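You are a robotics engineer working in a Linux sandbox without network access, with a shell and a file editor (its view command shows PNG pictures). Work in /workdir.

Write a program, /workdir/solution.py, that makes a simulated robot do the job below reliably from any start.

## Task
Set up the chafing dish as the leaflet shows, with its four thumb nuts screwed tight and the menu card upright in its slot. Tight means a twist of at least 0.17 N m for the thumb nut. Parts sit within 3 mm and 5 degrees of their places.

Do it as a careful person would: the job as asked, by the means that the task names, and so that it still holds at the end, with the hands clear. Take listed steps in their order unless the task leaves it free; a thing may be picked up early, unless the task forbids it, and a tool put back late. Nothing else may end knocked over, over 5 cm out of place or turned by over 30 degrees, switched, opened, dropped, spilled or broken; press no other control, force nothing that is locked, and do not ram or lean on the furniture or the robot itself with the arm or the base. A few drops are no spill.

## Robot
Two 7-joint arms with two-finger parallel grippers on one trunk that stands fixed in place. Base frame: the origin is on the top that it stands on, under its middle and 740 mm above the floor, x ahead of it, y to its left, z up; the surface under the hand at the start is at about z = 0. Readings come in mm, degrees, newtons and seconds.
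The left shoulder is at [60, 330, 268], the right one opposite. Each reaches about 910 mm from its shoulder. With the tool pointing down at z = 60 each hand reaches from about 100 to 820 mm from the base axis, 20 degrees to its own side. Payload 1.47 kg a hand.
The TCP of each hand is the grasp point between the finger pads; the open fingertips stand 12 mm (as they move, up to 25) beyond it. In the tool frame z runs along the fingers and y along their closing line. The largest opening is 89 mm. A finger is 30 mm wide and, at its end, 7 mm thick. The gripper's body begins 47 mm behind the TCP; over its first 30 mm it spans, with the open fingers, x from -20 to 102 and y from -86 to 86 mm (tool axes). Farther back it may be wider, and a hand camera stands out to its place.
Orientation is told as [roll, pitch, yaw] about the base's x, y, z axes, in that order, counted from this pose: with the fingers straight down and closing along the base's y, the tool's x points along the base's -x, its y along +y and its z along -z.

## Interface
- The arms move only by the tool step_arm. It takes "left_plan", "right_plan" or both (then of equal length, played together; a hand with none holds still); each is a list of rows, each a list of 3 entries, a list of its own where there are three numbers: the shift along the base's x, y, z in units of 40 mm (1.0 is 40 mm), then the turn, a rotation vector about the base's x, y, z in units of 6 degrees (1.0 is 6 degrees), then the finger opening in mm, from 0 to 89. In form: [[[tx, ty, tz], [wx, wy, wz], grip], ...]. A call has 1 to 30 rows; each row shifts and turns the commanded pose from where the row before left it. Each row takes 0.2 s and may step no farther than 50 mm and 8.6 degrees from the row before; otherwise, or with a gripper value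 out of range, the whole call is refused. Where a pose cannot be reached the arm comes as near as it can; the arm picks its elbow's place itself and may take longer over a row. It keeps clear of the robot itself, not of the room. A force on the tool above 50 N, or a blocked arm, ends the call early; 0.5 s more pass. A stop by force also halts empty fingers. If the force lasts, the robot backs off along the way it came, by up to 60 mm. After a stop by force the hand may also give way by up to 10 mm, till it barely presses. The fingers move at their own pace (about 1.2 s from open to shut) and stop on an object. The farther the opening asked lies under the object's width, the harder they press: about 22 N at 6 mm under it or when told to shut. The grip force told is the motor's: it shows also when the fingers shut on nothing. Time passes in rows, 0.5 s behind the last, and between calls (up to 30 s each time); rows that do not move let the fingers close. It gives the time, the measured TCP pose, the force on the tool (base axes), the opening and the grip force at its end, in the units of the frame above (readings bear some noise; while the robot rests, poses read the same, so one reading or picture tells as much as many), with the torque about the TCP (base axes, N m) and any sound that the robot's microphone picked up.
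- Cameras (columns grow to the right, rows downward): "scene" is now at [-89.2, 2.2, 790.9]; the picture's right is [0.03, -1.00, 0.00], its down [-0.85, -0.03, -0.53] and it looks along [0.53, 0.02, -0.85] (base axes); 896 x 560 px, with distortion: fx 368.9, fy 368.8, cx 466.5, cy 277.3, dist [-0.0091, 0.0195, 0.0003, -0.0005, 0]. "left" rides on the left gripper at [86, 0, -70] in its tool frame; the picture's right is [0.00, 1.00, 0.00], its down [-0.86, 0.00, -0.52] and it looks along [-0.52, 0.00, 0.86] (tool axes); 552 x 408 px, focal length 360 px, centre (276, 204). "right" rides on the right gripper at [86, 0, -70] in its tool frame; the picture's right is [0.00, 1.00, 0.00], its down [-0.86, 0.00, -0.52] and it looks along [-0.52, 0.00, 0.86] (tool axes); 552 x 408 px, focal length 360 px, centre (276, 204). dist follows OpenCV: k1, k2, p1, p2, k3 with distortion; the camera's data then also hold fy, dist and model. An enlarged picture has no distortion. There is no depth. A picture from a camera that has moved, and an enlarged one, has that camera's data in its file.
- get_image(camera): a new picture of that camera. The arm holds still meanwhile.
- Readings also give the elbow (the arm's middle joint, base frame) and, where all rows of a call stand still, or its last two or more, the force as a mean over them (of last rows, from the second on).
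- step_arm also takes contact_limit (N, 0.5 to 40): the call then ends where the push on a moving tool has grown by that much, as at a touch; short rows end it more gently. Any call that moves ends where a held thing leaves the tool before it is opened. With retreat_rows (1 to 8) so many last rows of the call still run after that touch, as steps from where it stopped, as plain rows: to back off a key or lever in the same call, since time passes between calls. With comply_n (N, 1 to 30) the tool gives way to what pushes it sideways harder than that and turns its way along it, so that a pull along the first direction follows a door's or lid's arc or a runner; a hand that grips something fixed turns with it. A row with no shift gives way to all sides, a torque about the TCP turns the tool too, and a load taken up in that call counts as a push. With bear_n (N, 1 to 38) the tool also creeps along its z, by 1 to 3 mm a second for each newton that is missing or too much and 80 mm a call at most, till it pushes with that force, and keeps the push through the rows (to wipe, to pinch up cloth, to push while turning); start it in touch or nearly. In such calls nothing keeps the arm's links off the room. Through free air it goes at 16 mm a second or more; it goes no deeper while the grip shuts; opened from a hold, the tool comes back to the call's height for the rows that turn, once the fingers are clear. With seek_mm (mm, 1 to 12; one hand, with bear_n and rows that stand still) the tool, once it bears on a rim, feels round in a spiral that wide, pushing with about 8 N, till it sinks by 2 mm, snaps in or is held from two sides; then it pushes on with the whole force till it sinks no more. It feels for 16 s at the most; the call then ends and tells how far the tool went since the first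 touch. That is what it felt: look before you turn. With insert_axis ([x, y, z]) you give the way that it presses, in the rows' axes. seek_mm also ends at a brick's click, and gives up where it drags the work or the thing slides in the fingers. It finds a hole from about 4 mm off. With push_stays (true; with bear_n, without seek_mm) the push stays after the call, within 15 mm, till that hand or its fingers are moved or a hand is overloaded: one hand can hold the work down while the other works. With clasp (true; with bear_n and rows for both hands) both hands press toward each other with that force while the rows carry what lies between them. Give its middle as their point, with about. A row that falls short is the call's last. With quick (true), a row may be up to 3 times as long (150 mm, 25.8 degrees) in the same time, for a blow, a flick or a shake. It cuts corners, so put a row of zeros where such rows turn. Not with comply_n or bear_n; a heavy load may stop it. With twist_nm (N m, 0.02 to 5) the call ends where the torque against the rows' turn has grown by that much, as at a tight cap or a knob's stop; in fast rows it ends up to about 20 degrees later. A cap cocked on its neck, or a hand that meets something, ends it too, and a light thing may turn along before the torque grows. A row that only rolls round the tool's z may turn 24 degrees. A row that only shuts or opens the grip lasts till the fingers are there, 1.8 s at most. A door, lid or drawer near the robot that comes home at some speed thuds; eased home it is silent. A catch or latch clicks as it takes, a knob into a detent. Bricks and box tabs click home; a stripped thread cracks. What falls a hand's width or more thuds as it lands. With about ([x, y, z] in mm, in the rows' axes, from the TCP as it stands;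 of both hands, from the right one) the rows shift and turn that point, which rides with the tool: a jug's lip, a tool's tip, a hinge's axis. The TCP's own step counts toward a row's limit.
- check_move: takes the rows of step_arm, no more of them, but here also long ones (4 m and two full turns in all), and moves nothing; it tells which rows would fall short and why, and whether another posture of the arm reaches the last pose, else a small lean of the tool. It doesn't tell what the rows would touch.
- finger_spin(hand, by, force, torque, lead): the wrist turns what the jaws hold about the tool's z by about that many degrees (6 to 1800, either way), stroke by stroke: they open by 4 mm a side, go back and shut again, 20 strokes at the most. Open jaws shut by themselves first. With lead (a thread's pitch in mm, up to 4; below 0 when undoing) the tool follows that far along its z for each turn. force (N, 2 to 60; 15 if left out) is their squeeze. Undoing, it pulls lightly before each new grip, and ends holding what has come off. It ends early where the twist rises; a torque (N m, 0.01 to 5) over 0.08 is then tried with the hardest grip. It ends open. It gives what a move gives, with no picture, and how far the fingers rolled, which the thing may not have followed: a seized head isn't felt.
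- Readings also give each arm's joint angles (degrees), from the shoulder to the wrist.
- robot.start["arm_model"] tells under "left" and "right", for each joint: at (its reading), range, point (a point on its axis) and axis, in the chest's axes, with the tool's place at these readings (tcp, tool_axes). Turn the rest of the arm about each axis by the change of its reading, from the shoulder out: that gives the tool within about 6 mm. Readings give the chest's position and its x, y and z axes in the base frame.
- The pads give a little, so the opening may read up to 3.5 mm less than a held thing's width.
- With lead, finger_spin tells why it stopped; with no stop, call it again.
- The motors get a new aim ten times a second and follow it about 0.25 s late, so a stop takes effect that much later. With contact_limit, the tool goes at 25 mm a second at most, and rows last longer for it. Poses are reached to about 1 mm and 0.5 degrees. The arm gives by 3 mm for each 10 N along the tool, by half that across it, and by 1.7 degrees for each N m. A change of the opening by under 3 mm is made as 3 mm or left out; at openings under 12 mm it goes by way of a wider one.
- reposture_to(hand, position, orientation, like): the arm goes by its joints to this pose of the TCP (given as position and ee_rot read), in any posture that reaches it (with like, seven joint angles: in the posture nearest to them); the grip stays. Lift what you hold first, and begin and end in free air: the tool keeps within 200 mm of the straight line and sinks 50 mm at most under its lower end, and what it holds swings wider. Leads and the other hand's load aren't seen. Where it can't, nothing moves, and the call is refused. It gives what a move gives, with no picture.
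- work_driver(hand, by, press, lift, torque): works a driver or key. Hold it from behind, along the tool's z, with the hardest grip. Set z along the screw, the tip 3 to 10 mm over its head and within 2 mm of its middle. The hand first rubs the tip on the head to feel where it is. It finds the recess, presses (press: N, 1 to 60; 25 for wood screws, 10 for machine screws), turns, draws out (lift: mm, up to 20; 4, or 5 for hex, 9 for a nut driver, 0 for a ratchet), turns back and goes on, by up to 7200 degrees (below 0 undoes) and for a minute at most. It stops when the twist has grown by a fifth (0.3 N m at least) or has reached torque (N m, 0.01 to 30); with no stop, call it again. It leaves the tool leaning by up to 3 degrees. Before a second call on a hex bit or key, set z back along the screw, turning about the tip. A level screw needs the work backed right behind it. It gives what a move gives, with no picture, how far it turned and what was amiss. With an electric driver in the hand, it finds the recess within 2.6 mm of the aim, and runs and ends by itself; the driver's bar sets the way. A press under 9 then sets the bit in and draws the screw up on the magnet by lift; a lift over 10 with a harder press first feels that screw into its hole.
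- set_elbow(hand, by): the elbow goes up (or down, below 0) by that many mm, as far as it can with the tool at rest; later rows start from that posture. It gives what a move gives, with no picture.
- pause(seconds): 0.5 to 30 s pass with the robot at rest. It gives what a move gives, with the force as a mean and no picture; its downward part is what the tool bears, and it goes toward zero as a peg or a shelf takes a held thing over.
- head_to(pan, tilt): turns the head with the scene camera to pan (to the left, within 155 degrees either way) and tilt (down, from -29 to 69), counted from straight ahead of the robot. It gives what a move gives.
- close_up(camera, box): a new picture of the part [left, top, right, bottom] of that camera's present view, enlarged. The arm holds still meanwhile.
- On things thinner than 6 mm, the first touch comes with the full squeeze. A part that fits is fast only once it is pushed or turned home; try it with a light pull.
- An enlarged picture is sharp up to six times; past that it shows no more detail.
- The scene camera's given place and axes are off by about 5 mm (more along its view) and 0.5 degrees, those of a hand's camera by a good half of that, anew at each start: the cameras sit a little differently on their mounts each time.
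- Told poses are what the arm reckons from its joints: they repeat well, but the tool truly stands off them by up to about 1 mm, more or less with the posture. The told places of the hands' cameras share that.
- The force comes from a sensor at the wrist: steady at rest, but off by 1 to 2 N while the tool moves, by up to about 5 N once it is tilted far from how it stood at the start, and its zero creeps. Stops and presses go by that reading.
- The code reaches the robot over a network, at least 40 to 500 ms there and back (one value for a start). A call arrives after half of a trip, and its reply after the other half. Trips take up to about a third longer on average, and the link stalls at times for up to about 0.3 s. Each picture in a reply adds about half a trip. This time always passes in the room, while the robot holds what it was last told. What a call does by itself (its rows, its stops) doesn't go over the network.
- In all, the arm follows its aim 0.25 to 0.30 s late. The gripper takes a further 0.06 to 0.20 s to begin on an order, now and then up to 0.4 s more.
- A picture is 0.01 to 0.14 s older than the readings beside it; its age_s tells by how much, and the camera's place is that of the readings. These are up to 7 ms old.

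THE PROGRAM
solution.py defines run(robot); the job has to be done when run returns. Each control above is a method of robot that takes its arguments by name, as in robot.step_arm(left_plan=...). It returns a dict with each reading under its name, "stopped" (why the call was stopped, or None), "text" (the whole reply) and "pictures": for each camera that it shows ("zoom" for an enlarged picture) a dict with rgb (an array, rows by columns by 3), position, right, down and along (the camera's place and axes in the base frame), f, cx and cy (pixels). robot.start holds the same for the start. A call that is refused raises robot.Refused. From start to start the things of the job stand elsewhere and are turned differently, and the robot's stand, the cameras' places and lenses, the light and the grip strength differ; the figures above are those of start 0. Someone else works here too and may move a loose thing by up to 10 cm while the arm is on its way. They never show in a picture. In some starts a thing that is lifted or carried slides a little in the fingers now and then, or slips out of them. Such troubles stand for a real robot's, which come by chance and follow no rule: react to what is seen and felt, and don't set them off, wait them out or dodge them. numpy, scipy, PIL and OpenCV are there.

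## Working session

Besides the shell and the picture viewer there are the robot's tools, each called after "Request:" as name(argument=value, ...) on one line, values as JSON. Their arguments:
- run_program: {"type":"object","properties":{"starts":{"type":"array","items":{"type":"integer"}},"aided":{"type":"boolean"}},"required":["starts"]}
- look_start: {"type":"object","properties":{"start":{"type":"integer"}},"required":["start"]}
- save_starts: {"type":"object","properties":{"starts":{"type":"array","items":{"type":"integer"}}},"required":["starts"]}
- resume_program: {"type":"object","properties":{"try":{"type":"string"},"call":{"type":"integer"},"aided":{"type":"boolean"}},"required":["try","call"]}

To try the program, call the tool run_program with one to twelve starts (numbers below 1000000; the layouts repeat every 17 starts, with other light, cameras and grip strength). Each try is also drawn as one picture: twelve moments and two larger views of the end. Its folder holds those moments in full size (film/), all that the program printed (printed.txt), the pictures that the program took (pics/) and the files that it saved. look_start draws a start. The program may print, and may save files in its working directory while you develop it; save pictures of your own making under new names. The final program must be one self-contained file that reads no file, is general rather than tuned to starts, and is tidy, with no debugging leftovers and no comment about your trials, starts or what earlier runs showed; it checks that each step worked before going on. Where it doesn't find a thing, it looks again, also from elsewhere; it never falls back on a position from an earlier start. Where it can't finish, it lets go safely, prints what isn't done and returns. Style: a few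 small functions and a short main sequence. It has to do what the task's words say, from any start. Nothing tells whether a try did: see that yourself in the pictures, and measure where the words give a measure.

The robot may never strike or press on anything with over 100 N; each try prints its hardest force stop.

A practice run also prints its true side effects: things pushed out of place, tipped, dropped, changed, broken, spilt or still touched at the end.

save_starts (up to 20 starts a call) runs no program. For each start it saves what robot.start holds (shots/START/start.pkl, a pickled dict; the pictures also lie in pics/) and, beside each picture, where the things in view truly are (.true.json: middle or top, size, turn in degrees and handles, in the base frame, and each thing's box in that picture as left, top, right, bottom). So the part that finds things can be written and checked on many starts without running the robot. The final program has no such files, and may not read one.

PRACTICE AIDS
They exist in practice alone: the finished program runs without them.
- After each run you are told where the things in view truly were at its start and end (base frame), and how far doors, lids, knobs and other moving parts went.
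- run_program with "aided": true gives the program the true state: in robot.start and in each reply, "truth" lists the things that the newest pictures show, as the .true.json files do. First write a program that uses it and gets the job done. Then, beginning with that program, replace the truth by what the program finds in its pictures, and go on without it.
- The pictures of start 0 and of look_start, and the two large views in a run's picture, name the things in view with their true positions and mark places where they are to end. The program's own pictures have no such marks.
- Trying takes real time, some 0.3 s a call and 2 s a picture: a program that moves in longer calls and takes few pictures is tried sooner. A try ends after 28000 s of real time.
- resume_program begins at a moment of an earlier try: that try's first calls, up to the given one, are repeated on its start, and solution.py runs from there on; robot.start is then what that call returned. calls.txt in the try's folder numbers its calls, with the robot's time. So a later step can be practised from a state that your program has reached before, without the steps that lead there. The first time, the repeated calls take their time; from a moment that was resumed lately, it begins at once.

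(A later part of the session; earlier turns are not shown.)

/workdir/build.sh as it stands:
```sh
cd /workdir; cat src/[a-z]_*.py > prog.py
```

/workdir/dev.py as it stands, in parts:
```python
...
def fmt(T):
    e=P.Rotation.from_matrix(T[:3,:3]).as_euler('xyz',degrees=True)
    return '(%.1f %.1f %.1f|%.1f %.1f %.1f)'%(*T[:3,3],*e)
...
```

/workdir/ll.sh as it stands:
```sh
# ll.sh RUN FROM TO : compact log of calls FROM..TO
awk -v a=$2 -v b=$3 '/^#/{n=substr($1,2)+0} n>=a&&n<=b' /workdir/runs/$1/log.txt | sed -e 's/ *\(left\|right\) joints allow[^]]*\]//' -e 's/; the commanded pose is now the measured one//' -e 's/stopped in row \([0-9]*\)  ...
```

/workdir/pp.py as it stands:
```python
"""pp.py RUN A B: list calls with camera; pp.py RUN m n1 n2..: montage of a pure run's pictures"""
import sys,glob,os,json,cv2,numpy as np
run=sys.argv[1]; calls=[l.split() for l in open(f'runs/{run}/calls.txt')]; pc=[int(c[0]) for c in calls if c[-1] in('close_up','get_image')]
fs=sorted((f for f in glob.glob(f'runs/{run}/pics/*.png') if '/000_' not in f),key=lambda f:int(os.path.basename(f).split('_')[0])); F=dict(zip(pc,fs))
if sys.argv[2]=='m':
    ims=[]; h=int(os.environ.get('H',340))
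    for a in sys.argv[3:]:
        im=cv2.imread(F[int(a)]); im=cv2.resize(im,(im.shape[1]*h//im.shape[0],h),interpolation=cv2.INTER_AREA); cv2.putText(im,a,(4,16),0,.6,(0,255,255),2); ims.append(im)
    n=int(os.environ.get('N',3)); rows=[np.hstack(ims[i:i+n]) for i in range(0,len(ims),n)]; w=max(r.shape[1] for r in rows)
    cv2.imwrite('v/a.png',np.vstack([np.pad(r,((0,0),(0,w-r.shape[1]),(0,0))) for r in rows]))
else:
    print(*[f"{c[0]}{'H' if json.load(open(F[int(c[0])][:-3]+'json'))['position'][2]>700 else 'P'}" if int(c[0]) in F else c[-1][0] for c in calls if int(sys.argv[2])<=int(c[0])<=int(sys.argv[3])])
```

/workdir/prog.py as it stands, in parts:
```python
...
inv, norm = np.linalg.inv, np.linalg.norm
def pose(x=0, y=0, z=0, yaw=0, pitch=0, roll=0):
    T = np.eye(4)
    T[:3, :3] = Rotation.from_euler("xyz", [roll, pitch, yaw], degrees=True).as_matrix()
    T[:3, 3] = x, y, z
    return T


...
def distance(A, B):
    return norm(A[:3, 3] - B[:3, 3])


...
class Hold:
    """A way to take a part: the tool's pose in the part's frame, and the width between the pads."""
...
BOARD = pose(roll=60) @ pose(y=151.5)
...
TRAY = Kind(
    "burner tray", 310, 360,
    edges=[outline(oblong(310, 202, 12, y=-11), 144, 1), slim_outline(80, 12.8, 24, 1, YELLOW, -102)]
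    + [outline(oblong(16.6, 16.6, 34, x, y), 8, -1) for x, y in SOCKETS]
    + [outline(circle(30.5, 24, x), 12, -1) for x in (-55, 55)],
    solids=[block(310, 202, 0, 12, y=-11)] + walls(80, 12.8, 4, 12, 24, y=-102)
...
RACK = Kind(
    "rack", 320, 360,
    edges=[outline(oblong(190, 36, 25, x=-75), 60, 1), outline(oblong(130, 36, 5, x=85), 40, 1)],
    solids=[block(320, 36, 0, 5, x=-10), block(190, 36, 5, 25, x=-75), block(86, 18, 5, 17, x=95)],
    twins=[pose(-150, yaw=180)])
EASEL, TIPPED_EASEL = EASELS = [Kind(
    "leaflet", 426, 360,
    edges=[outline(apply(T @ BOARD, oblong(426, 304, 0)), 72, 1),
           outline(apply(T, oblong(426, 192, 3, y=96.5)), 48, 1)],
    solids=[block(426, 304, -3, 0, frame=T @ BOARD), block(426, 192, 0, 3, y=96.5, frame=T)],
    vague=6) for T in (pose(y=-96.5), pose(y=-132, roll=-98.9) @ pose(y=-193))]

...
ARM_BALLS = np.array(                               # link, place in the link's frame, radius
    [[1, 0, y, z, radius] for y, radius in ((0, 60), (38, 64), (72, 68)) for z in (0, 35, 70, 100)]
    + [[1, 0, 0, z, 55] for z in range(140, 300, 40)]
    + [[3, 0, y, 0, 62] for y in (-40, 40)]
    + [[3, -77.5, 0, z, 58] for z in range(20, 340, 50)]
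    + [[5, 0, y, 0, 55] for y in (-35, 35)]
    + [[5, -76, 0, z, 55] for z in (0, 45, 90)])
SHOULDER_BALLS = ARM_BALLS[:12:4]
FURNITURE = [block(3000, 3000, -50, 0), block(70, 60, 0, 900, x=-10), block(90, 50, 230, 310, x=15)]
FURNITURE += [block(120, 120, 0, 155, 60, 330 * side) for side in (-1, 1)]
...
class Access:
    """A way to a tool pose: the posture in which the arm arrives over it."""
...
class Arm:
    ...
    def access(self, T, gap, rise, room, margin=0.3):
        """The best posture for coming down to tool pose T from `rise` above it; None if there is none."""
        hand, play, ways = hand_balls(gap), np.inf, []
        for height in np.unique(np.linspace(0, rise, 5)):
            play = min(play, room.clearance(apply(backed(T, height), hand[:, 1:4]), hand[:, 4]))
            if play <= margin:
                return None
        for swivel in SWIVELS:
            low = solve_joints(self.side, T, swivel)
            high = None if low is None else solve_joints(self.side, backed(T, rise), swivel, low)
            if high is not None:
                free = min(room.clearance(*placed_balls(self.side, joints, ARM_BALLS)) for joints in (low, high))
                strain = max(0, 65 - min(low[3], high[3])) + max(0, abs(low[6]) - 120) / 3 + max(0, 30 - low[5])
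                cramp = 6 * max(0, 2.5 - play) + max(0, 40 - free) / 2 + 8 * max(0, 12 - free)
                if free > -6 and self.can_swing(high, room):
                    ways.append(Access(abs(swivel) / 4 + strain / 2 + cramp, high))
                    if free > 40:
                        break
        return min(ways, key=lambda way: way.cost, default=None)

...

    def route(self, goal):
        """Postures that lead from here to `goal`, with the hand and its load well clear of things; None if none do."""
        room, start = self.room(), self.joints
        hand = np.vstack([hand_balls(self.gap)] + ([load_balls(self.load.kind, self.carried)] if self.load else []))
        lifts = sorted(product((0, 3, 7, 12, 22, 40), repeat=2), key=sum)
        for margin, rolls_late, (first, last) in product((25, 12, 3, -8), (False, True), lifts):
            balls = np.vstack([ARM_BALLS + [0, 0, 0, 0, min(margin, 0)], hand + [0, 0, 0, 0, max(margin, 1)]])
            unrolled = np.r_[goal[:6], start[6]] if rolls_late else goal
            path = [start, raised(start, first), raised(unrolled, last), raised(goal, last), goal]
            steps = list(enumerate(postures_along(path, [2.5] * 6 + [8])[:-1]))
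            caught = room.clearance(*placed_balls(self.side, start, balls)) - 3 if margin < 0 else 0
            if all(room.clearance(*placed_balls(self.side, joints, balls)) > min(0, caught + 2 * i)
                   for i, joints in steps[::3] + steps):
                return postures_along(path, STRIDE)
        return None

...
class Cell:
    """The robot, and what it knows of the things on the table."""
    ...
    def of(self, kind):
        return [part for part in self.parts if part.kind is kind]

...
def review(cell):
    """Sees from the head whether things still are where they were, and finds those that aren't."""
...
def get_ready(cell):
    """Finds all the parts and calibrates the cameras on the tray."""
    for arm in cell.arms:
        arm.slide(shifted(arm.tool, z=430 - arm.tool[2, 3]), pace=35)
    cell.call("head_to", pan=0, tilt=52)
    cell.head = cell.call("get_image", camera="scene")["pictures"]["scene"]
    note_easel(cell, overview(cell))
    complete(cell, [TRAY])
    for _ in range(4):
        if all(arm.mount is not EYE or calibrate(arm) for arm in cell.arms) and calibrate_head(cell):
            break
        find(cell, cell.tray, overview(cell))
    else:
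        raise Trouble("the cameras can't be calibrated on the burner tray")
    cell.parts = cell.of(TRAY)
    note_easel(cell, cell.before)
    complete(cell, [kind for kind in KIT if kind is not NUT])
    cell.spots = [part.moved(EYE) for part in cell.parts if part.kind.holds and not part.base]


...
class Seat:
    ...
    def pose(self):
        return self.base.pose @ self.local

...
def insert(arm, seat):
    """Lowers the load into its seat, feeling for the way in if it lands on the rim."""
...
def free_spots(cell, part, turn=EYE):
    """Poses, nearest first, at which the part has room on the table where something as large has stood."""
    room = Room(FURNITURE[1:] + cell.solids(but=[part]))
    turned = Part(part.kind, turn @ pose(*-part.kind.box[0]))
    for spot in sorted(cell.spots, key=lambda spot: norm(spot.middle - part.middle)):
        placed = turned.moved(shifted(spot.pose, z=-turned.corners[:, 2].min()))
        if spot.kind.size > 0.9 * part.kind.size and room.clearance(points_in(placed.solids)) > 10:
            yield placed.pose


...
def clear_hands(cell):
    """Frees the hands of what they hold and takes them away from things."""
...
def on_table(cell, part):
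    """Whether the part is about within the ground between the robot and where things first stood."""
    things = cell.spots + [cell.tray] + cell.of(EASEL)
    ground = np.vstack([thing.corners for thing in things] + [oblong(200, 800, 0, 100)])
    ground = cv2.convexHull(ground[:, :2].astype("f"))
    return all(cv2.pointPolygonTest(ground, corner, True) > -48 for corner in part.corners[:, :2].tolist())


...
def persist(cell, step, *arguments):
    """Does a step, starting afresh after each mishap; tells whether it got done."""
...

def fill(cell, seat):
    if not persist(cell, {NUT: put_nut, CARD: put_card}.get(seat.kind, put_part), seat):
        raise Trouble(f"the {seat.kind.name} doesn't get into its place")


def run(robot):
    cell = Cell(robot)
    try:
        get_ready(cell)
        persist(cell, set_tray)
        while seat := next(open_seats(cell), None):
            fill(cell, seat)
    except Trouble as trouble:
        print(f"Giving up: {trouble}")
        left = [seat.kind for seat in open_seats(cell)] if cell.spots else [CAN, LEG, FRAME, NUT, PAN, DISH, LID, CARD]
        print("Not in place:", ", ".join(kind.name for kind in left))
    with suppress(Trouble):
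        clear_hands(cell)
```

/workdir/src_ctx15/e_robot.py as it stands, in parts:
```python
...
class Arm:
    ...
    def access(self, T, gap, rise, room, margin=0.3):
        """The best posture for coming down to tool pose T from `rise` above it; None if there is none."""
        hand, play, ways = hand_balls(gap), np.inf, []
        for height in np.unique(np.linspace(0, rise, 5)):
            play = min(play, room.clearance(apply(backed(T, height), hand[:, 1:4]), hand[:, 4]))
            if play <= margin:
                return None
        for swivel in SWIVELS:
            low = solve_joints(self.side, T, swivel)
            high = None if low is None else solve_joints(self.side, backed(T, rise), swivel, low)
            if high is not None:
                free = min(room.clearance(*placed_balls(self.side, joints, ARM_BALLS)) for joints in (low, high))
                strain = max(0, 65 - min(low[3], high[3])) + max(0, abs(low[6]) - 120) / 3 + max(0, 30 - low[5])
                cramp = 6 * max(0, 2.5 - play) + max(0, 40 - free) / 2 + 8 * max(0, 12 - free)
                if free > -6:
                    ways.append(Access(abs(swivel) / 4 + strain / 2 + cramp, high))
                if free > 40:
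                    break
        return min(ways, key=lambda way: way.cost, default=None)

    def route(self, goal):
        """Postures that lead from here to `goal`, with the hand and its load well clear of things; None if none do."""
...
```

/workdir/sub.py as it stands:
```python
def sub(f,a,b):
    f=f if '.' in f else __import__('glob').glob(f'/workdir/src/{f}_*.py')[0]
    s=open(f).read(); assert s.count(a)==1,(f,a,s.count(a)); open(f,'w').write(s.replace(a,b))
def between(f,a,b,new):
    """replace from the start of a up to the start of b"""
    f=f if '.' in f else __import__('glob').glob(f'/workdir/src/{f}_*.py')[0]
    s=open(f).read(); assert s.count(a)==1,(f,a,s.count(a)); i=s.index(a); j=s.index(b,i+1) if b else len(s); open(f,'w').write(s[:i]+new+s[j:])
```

```bash
cd /workdir && export OMP_NUM_THREADS=1 && cat > e2.py <<'E'
from sub import *
between('e','                if free > -6 and self.can_swing','    def route','''                if free > -6:
                    ways.append(Access(abs(swivel) / 4 + strain / 2 + cramp, high))
                if free > 40:
                    break
        return min(ways, key=lambda way: way.cost, default=None)

''')
sub('d','SHOULDER_BALLS = ARM_BALLS[:12:4]\n','')
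sub('b','''    vague=6) for T''','''    drags=[Hold(T @ BOARD @ pose(x, 142, -1.5, roll=90) @ pose(yaw=flip), 3, 0, 40)
           for x, flip in product(range(-170, 171, 85), (0, 180))],
    vague=6) for T''')
sub('f','for part in cell.parts if part.kind.holds and not part.base]','for part in cell.parts if part.kind not in (TRAY, RACK) and not part.base]')
sub('g','''    things = cell.spots + [cell.tray] + cell.of(EASEL)
    ground = np.vstack([thing.corners for thing in things] +''','''    ground = np.vstack([thing.corners for thing in cell.spots + [cell.tray]] +''')
sub('g','if spot.kind.size > 0.9 * part.kind.size and room','if spot.kind.holds and spot.kind.size > 0.9 * part.kind.size and room')
sub('i','''def run(robot):''','''def put_back_easel(cell):
    """Slides the easel back to where it first stood if something has shoved it away."""
    for easel, first in product(cell.of(EASEL), cell.spots):
        way = (first.pose - easel.pose)[:2, 3]
        if first.kind is EASEL and norm(way) > 45:
            persist(cell, ease, easel, [way, 0.7 * way], lambda: distance(easel.pose, first.pose))


def run(robot):''')
sub('i','''            fill(cell, seat)
''','''            fill(cell, seat)
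            put_back_easel(cell)
''')
E
PYTHONPATH=. python e2.py && sh build.sh && awk 'length>120' prog.py; grep -n "def distance" -A3 prog.py; sed -n 150,180p dev.py; cat > solution.py <<'E'
import sys; sys.path.insert(0,'/workdir'); import dev
P=dev.P
@dev.guard
def run(robot):
    P.print=dev._print
    cell=P.Cell(robot); P.get_ready(cell)
    spot=[s for s in cell.spots if s.kind is P.EASEL][0]; first=spot.pose; e=cell.of(P.EASEL)[0]
    for T in (first@P.pose(15,55),first):
        spot.pose=T; P.put_back_easel(cell); P.clear_hands(cell); P.review(cell)
        e.lost=True; P.review(cell)
        print(dev.fmt(T),dev.fmt(e.pose))
E
```

```text
65:def distance(A, B):
66-    return norm(A[:3, 3] - B[:3, 3])
67-
68-
    @guard
    def run(robot):
        P.print=_print; SAVE[0]='all'; cell=P.Cell(robot); P.get_ready(cell); save(cell,"ready"); P.persist(cell,P.set_tray); job(cell,until)
    return run
def resumed(until=None):
    @guard
    def run(robot):
        P.print=_print; SAVE[0]='all'; job(resume(robot),until)
    return run

_carry=P.carry; DROPPED=[]
def carry(arm,goal,rise):
    """lets go of the load somewhere on its way, to practise recovery"""
    part=arm.load
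    if part not in DROPPED and P.distance(part.pose,goal)>120:
        DROPPED.append(part)
        if RNG[0].random()<DROP.get(short(part.kind),0):
            path=[arm.joints]+arm.route(P.way_over(arm,goal,rise)[1])
            dense=np.vstack([np.linspace(a,b,int(abs(a-b)[:6].max()/1.5)+2) for a,b in zip(path,path[1:])]); i=int(len(dense)*(.08+.5*RNG[0].random()**1.5))
            if i>2: arm.travel(dense[i])
            d=(P.link_frames(arm.side,dense[min(i+5,len(dense)-1)])[7]-arm.tool)[:3,3]/4/40
            for T in [arm.tool@P.pose(pitch=p) for p in(-45,-30)]:
                if part.kind is P.NUT and P.lean(arm.tool@P.DOWN)<30 and arm.access(T,45,0,arm.room(),15): arm.slide(T); break
            arm.cell.call('step_arm',**{arm.name+'_plan':[[d.tolist(),[0,0,0],min(89,arm.width+14)]]*4})
            arm.cell.call('step_arm',**{arm.name+'_plan':[[[0,0,0],[0,0,0],0]]}); part.pose=arm.tool@arm.carried
            log('== INJECT',part.kind.name,fmt(part.pose)); raise P.Trouble('injected drop')
    return _carry(arm,goal,rise)
P.carry=carry
def truths(kind,pics):
    return sorted({(tuple(a['centre']),a['yaw'],a['tilt']) for p in pics for a in p.truth if a.get('name','').endswith(kind.name)})
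_any=P.search_anyhow; PICS=[None]
```

Request:
run_program(starts=[1,9,13,10], aided=true)

```text
start 1: the program ran to its end; ended at 206 s after 103 calls; force stops 0; side effects: none; picture: runs/048_start1/film.png
truly, at the start (base frame, mm): burner tray middle [567.0, 108.0, 17.0], turned 88.0 degrees; square leg middle [734.0, -37.0, 66.0], turned 95.0 degrees; square leg middle [730.0, 13.0, 66.0], turned 95.0 degrees; square leg middle [726.0, 63.0, 66.0], turned 95.0 degrees; square leg middle [722.0, 113.0, 66.0], turned 95.0 degrees; fuel can middle [759.0, 442.0, 21.0], turned 99.0 degrees; fuel can middle [720.0, 532.0, 21.0], turned 84.0 degrees; pan frame middle [691.0, -251.0, 6.0], turned 90.0 degrees; water pan middle [480.0, -203.0, 35.0], turned 89.0 degrees; food dish middle [474.0, 360.0, 32.0], turned -167.0 degrees; dish lid middle [606.0, 357.0, 16.0], turned -180.0 degrees; food dish middle [416.0, 528.0, 32.0], turned -175.0 degrees; dish lid middle [587.0, 540.0, 16.0], turned -169.0 degrees; menu card middle [714.0, 207.0, 33.0], turned 95.0 degrees; thumb nut middle [762.0, 309.0, 10.0], turned 80.0 degrees; thumb nut middle [687.0, 419.0, 10.0], turned 79.0 degrees
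truly, at the end (base frame, mm): burner tray middle [567.0, 108.0, 17.0], turned 88.0 degrees; square leg middle [734.0, -37.0, 66.0], turned 95.0 degrees; square leg middle [730.0, 13.0, 66.0], turned 95.0 degrees; square leg middle [726.0, 63.0, 66.0], turned 95.0 degrees; square leg middle [722.0, 113.0, 66.0], turned 95.0 degrees; fuel can middle [759.0, 442.0, 21.0], turned 99.0 degrees; fuel can middle [720.0, 532.0, 21.0], turned 84.0 degrees; pan frame middle [691.0, -251.0, 6.0], turned 90.0 degrees; water pan middle [480.0, -203.0, 35.0], turned 89.0 degrees; food dish middle [474.0, 360.0, 32.0], turned -167.0 degrees; dish lid middle [606.0, 357.0, 16.0], turned -180.0 degrees; food dish middle [416.0, 528.0, 32.0], turned -175.0 degrees; dish lid middle [587.0, 540.0, 16.0], turned -169.0 degrees; menu card middle [714.0, 207.0, 33.0], turned 95.0 degrees; thumb nut middle [762.0, 309.0, 10.0], turned 80.0 degrees; thumb nut middle [687.0, 419.0, 10.0], turned 79.0 degrees
(159.0 45.4 0.0|0.0 0.0 76.9) (156.9 45.9 -0.0|0.0 0.0 77.2)
(209.1 18.3 0.0|0.0 0.0 76.9) (206.4 18.6 -0.0|0.0 0.0 77.3)

start 9: the program ran to its end; ended at 191 s after 94 calls; force stops 0; side effects: none; picture: runs/048_start9/film.png
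truly, at the start (base frame, mm): burner tray middle [528.0, -102.0, 17.0], turned 128.0 degrees; square leg middle [759.0, -58.0, 66.0], turned 131.0 degrees; square leg middle [726.0, -20.0, 66.0], turned 131.0 degrees; square leg middle [694.0, 17.0, 66.0], turned 131.0 degrees; square leg middle [661.0, 55.0, 66.0], turned 131.0 degrees; fuel can middle [438.0, 278.0, 21.0], turned 126.0 degrees; fuel can middle [298.0, 343.0, 21.0], turned 174.0 degrees; pan frame middle [890.0, -272.0, 6.0], turned 138.0 degrees; water pan middle [714.0, -397.0, 35.0], turned 138.0 degrees; food dish middle [275.0, 17.0, 32.0], turned -133.0 degrees; dish lid middle [388.0, 115.0, 16.0], turned -135.0 degrees; food dish middle [95.0, 70.0, 32.0], turned -138.0 degrees; dish lid middle [225.0, 212.0, 16.0], turned -143.0 degrees; menu card middle [599.0, 127.0, 33.0], turned 131.0 degrees; thumb nut middle [527.0, 188.0, 10.0], turned 146.0 degrees; thumb nut middle [487.0, 232.0, 10.0], turned 157.0 degrees
truly, at the end (base frame, mm): burner tray middle [528.0, -102.0, 17.0], turned 128.0 degrees; square leg middle [759.0, -58.0, 66.0], turned 131.0 degrees; square leg middle [726.0, -20.0, 66.0], turned 131.0 degrees; square leg middle [694.0, 17.0, 66.0], turned 131.0 degrees; square leg middle [661.0, 55.0, 66.0], turned 131.0 degrees; fuel can middle [438.0, 278.0, 21.0], turned 126.0 degrees; fuel can middle [298.0, 343.0, 21.0], turned 174.0 degrees; pan frame middle [890.0, -272.0, 6.0], turned 138.0 degrees; water pan middle [714.0, -397.0, 35.0], turned 138.0 degrees; food dish middle [275.0, 17.0, 32.0], turned -133.0 degrees; dish lid middle [388.0, 115.0, 16.0], turned -135.0 degrees; food dish middle [95.0, 70.0, 32.0], turned -138.0 degrees; dish lid middle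 [225.0, 212.0, 16.0], turned -143.0 degrees; menu card middle [599.0, 127.0, 33.0], turned 131.0 degrees; thumb nut middle [527.0, 188.0, 10.0], turned 146.0 degrees; thumb nut middle [487.0, 232.0, 10.0], turned 157.0 degrees
(337.2 -427.4 0.0|0.0 0.0 140.5) (336.5 -432.0 0.0|0.0 0.0 140.3)
(383.7 -394.5 0.0|0.0 0.0 140.5) (379.6 -397.2 0.0|0.0 0.0 140.2)

start 13: the program ran to its end; ended at 193 s after 101 calls; force stops 0; side effects: none; picture: runs/048_start13/film.png
truly, at the start (base frame, mm): burner tray middle [551.0, 93.0, 17.0], turned 84.0 degrees; square leg middle [711.0, -41.0, 66.0], turned 89.0 degrees; square leg middle [713.0, 9.0, 66.0], turned 89.0 degrees; square leg middle [714.0, 59.0, 66.0], turned 89.0 degrees; square leg middle [715.0, 109.0, 66.0], turned 89.0 degrees; fuel can middle [733.0, 433.0, 21.0], turned 87.0 degrees; fuel can middle [727.0, 565.0, 21.0], turned 87.0 degrees; pan frame middle [675.0, -245.0, 6.0], turned 90.0 degrees; water pan middle [467.0, -260.0, 35.0], turned 93.0 degrees; food dish middle [458.0, 351.0, 32.0], turned -175.0 degrees; dish lid middle [597.0, 359.0, 16.0], turned -171.0 degrees; food dish middle [353.0, 524.0, 32.0], turned 157.0 degrees; dish lid middle [605.0, 551.0, 16.0], turned -166.0 degrees; menu card middle [718.0, 204.0, 33.0], turned 89.0 degrees; thumb nut middle [756.0, 310.0, 10.0], turned 96.0 degrees; thumb nut middle [769.0, 371.0, 10.0], turned 101.0 degrees
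truly, at the end (base frame, mm): burner tray middle [551.0, 93.0, 17.0], turned 84.0 degrees; square leg middle [711.0, -41.0, 66.0], turned 89.0 degrees; square leg middle [713.0, 9.0, 66.0], turned 89.0 degrees; square leg middle [714.0, 59.0, 66.0], turned 89.0 degrees; square leg middle [715.0, 109.0, 66.0], turned 89.0 degrees; fuel can middle [733.0, 433.0, 21.0], turned 87.0 degrees; fuel can middle [727.0, 565.0, 21.0], turned 87.0 degrees; pan frame middle [675.0, -245.0, 6.0], turned 90.0 degrees; water pan middle [467.0, -260.0, 35.0], turned 93.0 degrees; food dish middle [458.0, 351.0, 32.0], turned -175.0 degrees; dish lid middle [597.0, 359.0, 16.0], turned -171.0 degrees; food dish middle [353.0, 524.0, 32.0], turned 157.0 degrees; dish lid middle [605.0, 551.0, 16.0], turned -166.0 degrees; menu card middle [718.0, 204.0, 33.0], turned 89.0 degrees; thumb nut middle [756.0, 310.0, 10.0], turned 96.0 degrees; thumb nut middle [769.0, 371.0, 10.0], turned 101.0 degrees
(191.0 -28.1 0.0|0.0 0.0 93.7) (189.2 -26.9 0.0|0.0 0.0 93.4)
(246.9 -39.6 0.0|0.0 0.0 93.7) (244.2 -41.3 0.0|0.0 0.0 93.9)

start 10: the program ran to its end; ended at 159 s after 72 calls; force stops 0; side effects: none; picture: runs/048_start10/film.png
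truly, at the start (base frame, mm): burner tray middle [573.0, -90.0, 17.0], turned 135.0 degrees; square leg middle [788.0, -50.0, 66.0], turned 142.0 degrees; square leg middle [749.0, -19.0, 66.0], turned 142.0 degrees; square leg middle [710.0, 12.0, 66.0], turned 142.0 degrees; square leg middle [671.0, 43.0, 66.0], turned 142.0 degrees; fuel can middle [432.0, 260.0, 21.0], turned 133.0 degrees; fuel can middle [358.0, 349.0, 21.0], turned 140.0 degrees; pan frame middle [903.0, -290.0, 6.0], turned 136.0 degrees; water pan middle [723.0, -409.0, 35.0], turned 135.0 degrees; food dish middle [298.0, -7.0, 32.0], turned -129.0 degrees; dish lid middle [406.0, 105.0, 16.0], turned -143.0 degrees; food dish middle [151.0, 120.0, 32.0], turned -151.0 degrees; dish lid middle [285.0, 237.0, 16.0], turned -141.0 degrees; menu card middle [596.0, 102.0, 33.0], turned 142.0 degrees; thumb nut middle [529.0, 200.0, 10.0], turned 146.0 degrees; thumb nut middle [487.0, 226.0, 10.0], turned 138.0 degrees
truly, at the end (base frame, mm): burner tray middle [573.0, -90.0, 17.0], turned 135.0 degrees; square leg middle [788.0, -50.0, 66.0], turned 142.0 degrees; square leg middle [749.0, -19.0, 66.0], turned 142.0 degrees; square leg middle [710.0, 12.0, 66.0], turned 142.0 degrees; square leg middle [671.0, 43.0, 66.0], turned 142.0 degrees; fuel can middle [432.0, 260.0, 21.0], turned 133.0 degrees; fuel can middle [358.0, 349.0, 21.0], turned 140.0 degrees; pan frame middle [903.0, -290.0, 6.0], turned 136.0 degrees; water pan middle [723.0, -409.0, 35.0], turned 135.0 degrees; food dish middle [298.0, -7.0, 32.0], turned -129.0 degrees; dish lid middle [406.0, 105.0, 16.0], turned -143.0 degrees; food dish middle [151.0, 120.0, 32.0], turned -151.0 degrees; dish lid middle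 [285.0, 237.0, 16.0], turned -141.0 degrees; menu card middle [596.0, 102.0, 33.0], turned 142.0 degrees; thumb nut middle [529.0, 200.0, 10.0], turned 146.0 degrees; thumb nut middle [487.0, 226.0, 10.0], turned 138.0 degrees
EXC Trouble('the right arm has no free path')
```

```bash
cd /workdir && W=175 sh ll.sh 048_start1 55 80; echo; W=175 sh ll.sh 048_start10 55 80
```

```text
#55 l=4x[ 30.2 -13.9 -51.3 0.2 0. 0.1] g43  -> t151.5 [160.0 109.7 288.8] [-29.9 -0.3 77.0] F [-0.3 0.0 0.1] gap 42.8 0.1
#56 pic left
 fit leaflet 1 FAIL q0.40 n45 (210.7 11.5 0.0|-0.0 0.0 76.8) d [-0.5 0.03 -0. ] [-0. -0. -0.16] 
#57 pic scene
#58 l=3x[ 20.2 -3.8 -35.4 -0.3 -0. -0.1] g43 contact_limit=6  -> t154.2 [180.5 106.5 253.2] [-29.9 0.1 77.1] F [-0.3 0.0 0.2] gap 42.8 0.1
#59 l=1x[0 0 0 0 0 0] g0  -> t155.8 [179.9 106.1 254.1] [-30.0 0.2 77.1] F [1.0 0.9 2.7] gap 2.7 25.7
#60 l=3x[-50.2 27.1 -0. 0. 0. 0. ] g0 contact_limit=25  -> t158.8 [130.5 132.9 254.2] [-30.1 0.2 77.1] F [1.3 -1.7 3.5] gap 2.7 25.8
#61 l=1x[-0.7 0.2 0. 0. 0. 0. ] g0  -> t159.7 [129.6 132.8 254.4] [-30.2 0.2 77.1] F [2.5 0.1 4.3] gap 2.7 25.9
#62 l=1x[ 0. 0.3 0.1 0. 0.1 -0. ] g0  -> t160.6 [129.5 132.8 254.4] [-30.2 0.2 77.1] F [2.4 0.1 4.2] gap 2.7 25.3
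#63 l=1x[ 0.1 0.3 0.1 0. 0.1 -0. ] g0  -> t161.5 [129.3 133.8 254.2] [-30.0 0.2 77.1] F [-0.2 -1.1 3.1] gap 2.7 25.5
#64 l=1x[ 0.2 -0.3 0. 0. 0. 0. ] g0  -> t162.3 [129.3 133.8 254.2] [-30.0 0.2 77.1] F [-0.1 -1.1 3.1] gap 2.7 25.7
#65 l=1x[0 0 0 0 0 0] g12  -> t163.6 [130.2 133.6 253.8] [-30.0 0.2 77.1] F [0.0 0.0 0.0] gap 11.9 0.0
#66 l=4x[-12.2 2.8 21.7 0. 0. 0. ] g12  -> t165.0 [118.0 136.0 275.7] [-30.1 0.3 77.1] F [-0.2 0.0 -0.1] gap 11.9 0.2
#67 l=4x[ 0. 0. 75. 0. 0. 0.] g50  -> t166.5 [117.9 136.3 351.2] [-30.0 0.3 77.1] F [-0.1 -0.1 -0.1] gap 50.0 0.1
#68 rep left [104 -65 4 146 -26 99 0]  -> t167.6 [124.2 152.6 356.3] [-30.0 0.8 78.3] F [-0.2 0.0 0.0] gap 50.0 0.0
#69 rep left [72 -35 0 120 -3 79 12]  -> t169.9 [181.0 4.2 429.0] [-0.1 16.1 119.8] F [-0.3 0.1 -0.1] gap 50.0 0.0
#70 pic left
 fit leaflet 1 OK q0.96 n73 (159.9 44.1 0.0|-0.0 0.0 77.4) d [-0.75 5.01 0. ] [-0. -0.01 0.44] 
#71 rep left [26 -16 -45 105 -11 85 0]  -> t172.0 [440.6 524.5 369.9] [0.3 1.6 -162.6] F [-0.2 0.0 -0.2] gap 50.0 0.0
#72 l=1x[0 0 0 0 0 0] g70  -> t173.3 [441.3 523.4 369.8] [0.2 1.7 -162.7] F [-0.2 0.0 -0.2] gap 70.0 0.1
#73 pic scene
#74 pic scene
 fit leaflet 1 OK q0.96 n115 (160.7 43.6 0.0|-0.0 0.0 77.1) d [ 0.81 -0.48 0. ] [-0. -0. -0.26] 
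#75 pic scene
#76 pic scene
 detect leaflet [ 31. 291. -86. 174.] ['(156.9 45.9 0.0|0.0 0.0 77.2)']
#77 pic scene
== PLAN leaflet left 1 (85.0 51.5 253.4|-30.0 0.0 0.0) [128. -60. 0. 145. -28. 106. 20.] 0.1
== PLAN leaflet left 0 (85.0 51.5 253.4|-30.0 0.0 0.0) [128. -60. 0. 145. -28. 106. 20.] 0.1
#78 rep left [70 -36 0 121 6 81 -21]  -> t177.3 [155.7 5.5 428.5] [-0.3 16.1 89.9] F [0.0 0.2 -0.1] gap 70.0 0.1
#79 pic left
 fit leaflet 1 OK q0.96 n64 (160.6 44.4 0.0|-0.0 0.0 77.4) d [ 3.73 -1.5 0. ] [-0. -0.01 0.18] 
#80 rep left [70 -49 0 121 5 92 -20]  -> t178.8 [124.8 82.9 462.1] [-0.5 16.3 88.9] F [-0.1 -0.2 0.0] gap 70.0 0.1

#55 r=3x[ 14.7 14.5 -35.3 -0. -0.1 -0. ] g43 contact_limit=6  -> t139.5 [414.6 -519.4 253.2] [-30.0 -0.1 133.7] F [0.0 0.5 0.3] gap 42.7 0.0
#56 r=1x[0 0 0 0 0 0] g0  -> t140.9 [414.6 -519.3 254.3] [-30.1 -0.1 133.5] F [0.8 1.6 2.7] gap 3.1 26.0
#57 r=3x[-50.8 -27.6 -0.5 0. 0. 0. ] g0 contact_limit=25  -> t143.8 [365.5 -547.4 255.6] [-31.2 0.3 131.8] F [4.6 1.5 6.1] gap 4.3 26.7
#58 r=1x[-0.9 0.3 -0.1 -0.2 0.6 0.9] g0  -> t144.6 [363.9 -547.9 255.2] [-30.7 0.3 132.8] F [4.6 1.7 4.3] gap 5.3 26.6
#59 r=1x[-0.1 0.3 -0.5 0. 0.4 0.4] g0  -> t145.4 [364.1 -547.8 255.1] [-30.6 0.2 132.8] F [6.1 0.3 4.1] gap 5.3 27.1
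#60 r=1x[-0.2 0.2 -0.4 -0. 0.3 0.4] g0  -> t146.2 [363.8 -547.0 254.8] [-30.3 -0.2 133.3] F [4.7 1.5 4.6] gap 5.5 26.4
#61 r=1x[-0.2 0.1 0.3 -0.1 -0. 0.1] g0  -> t147.0 [363.9 -547.0 254.8] [-30.4 -0.2 133.3] F [4.7 1.7 4.6] gap 5.5 27.1
#62 r=1x[-0.4 0.1 0.4 -0.2 0. 0.1] g0  -> t147.8 [363.4 -547.1 254.4] [-29.7 -0.2 133.7] F [4.6 1.5 3.5] gap 6.0 27.0
#63 r=1x[ 0.2 0.1 -0. 0.1 -0.2 -0.1] g0  -> t148.6 [363.1 -547.4 254.5] [-29.9 -0.2 133.7] F [5.1 1.3 3.7] gap 6.0 27.0
#64 r=1x[ 0.7 0.6 0.2 -0. -0.1 0. ] g0  -> t149.4 [363.7 -546.2 254.2] [-29.9 -0.2 133.9] F [3.3 1.8 4.1] gap 5.5 27.1
#65 r=1x[ 0.6 -0.2 0. 0. 0. -0.2] g0  -> t150.2 [363.5 -546.3 254.2] [-29.9 -0.3 133.7] F [4.1 0.5 2.4] gap 5.5 27.0
#66 r=1x[ 0.5 -0.2 0.2 0. -0.2 -0. ] g0  -> t151.0 [364.1 -545.9 254.1] [-29.8 -0.3 133.7] F [2.9 1.9 2.7] gap 5.5 27.5
#67 r=1x[ 0.1 -0.2 0.3 0. -0.2 -0. ] g0  -> t151.8 [364.1 -545.9 254.1] [-29.8 -0.3 133.7] F [2.9 1.9 2.9] gap 5.5 27.4
#68 r=1x[0 0 0 0 0 0] g14  -> t152.8 [364.2 -546.0 252.8] [-29.5 0.0 135.2] F [-0.1 0.5 -0.2] gap 14.9 0.1
#69 r=4x[-8.7 -8.7 21.8 0. 0. 0. ] g14  -> t154.2 [355.2 -554.9 275.5] [-29.5 0.1 135.2] F [0.0 0.9 0.0] gap 14.9 0.2
#70 r=4x[ 0. 0. 75. 0. 0. 0.] g50  -> t155.6 [355.0 -554.4 350.5] [-29.4 0.1 135.2] F [-0.1 0.6 -0.1] gap 49.9 0.1
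#71 rep right [50 -59 -30 119 -12 107 -63]  -> t159.2 [281.9 -346.4 429.0] [0.1 16.2 -89.7] F [0.0 0.5 0.1] gap 49.9 0.1
#72 pic right
 fit leaflet 1 FAIL q0.52 n72 (274.6 -383.0 0.0|-0.0 0.0 136.4) d [-7.3 4.6 0. ] [ 0. -0. 2.55] 
Traceback (most recent call last):
 File "/workdir/dev.py" line 97 in run
 try: fn(Proxy(robot))
 ~~^^^^^^^^^^^^^^
 File "solution.py" line 9 in run
 spot.pose=T; P.put_back_easel(cell); P.clear_hands(cell); P.review(cell)
 ~~~~~~~~~~~~~^^^^^^
 File "/workdir/prog.py" line 1703 in clear_hands
 arm.park()
 ~~~~~~~~^^
 File "/workdir/prog.py" line 915 in park
 self.travel(PARKED)
 ~~~~~~~~~~~^^^^^^^^
 File "/workdir/prog.py" line 905 in travel
 raise Trouble(f"the {self.name} arm has no free path")
prog.Trouble: the right arm has no free path
```

```bash
cd /workdir && python pp.py 047_start258 40 784 | sed -E 's/[0-9]+P/P/g; s/ //g; s/([0-9]+)H/ H\1 /g' | fold -w 200; cp prog.py solution.py
```

```text
s H41  H42  H43  H44  H45  H46  H47 rPrsPsPssssssssssssssssrPrs H75 rsPsPssPsrrrPP H90 sPP H94 sssssP H101 rs H104 rsPsPssPsrPP H117 sPP H121 sssssssP H130 rs H133 rsPsPssPsrrPP H147 sPP H151 ssssssss
ssP H163 rs H166 rsPsPssPsrrrPP H181 sPP H185 sssssP H192 rs H195 rsPsPssPsrrPP H209 sPP H213 sssssssssP H224 rs H227 rsPsPssPsrrPP H241 sPP H245 ssssssP H253 rs H256 rPrrsPsPssssssssssrPrrPrrrsPsPsss
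sssssrPrrs H300  H301  H302 rrPrsPsPssPsrrrrrrrrPP H325 srrPrrPrrsPP H338 ssssssssrP H349 rs H352 rsPsPssPsrrPPsPPsssfssfssfsssPPrs H386 rsPsPssPsrrPPsPPssfssfssfsssPPrs H419 rsPsPssPsrPPsPPsssssfssfs
sfsssPPrs H454 rsPsPssPsrrrPPsPPsssssssfssfssfsssPPrrs H494 rPrsPsPsssssssrPrs H513  H514 rPrsPsPssssPsssrrPP H534 sPP H538 sssssssrP H548 rPrsPsPsssssssrP H565 rs H568 rsPsPssPsrrrPP H583 sPP H587 ss
sssssssrP H599 rsPsPsssssssssrP H616 rsPsPssssssrP H630 rs H633 rsPsPssPsrrrPP H648 sPP H652 sssssssrP H662 rs H665 rrsPsPssPsrrPP H680 sPP H684 sssssrrP H693 rs H696 rsPsPssPsrrrPP H711 sPP H715 ssss
ssrP H724 rsPsPssssssrP H738 rs H741 rsPsPssPsrrPP H755 sPP H759 ssssssssrrsPsssssssssP H782 rs
```

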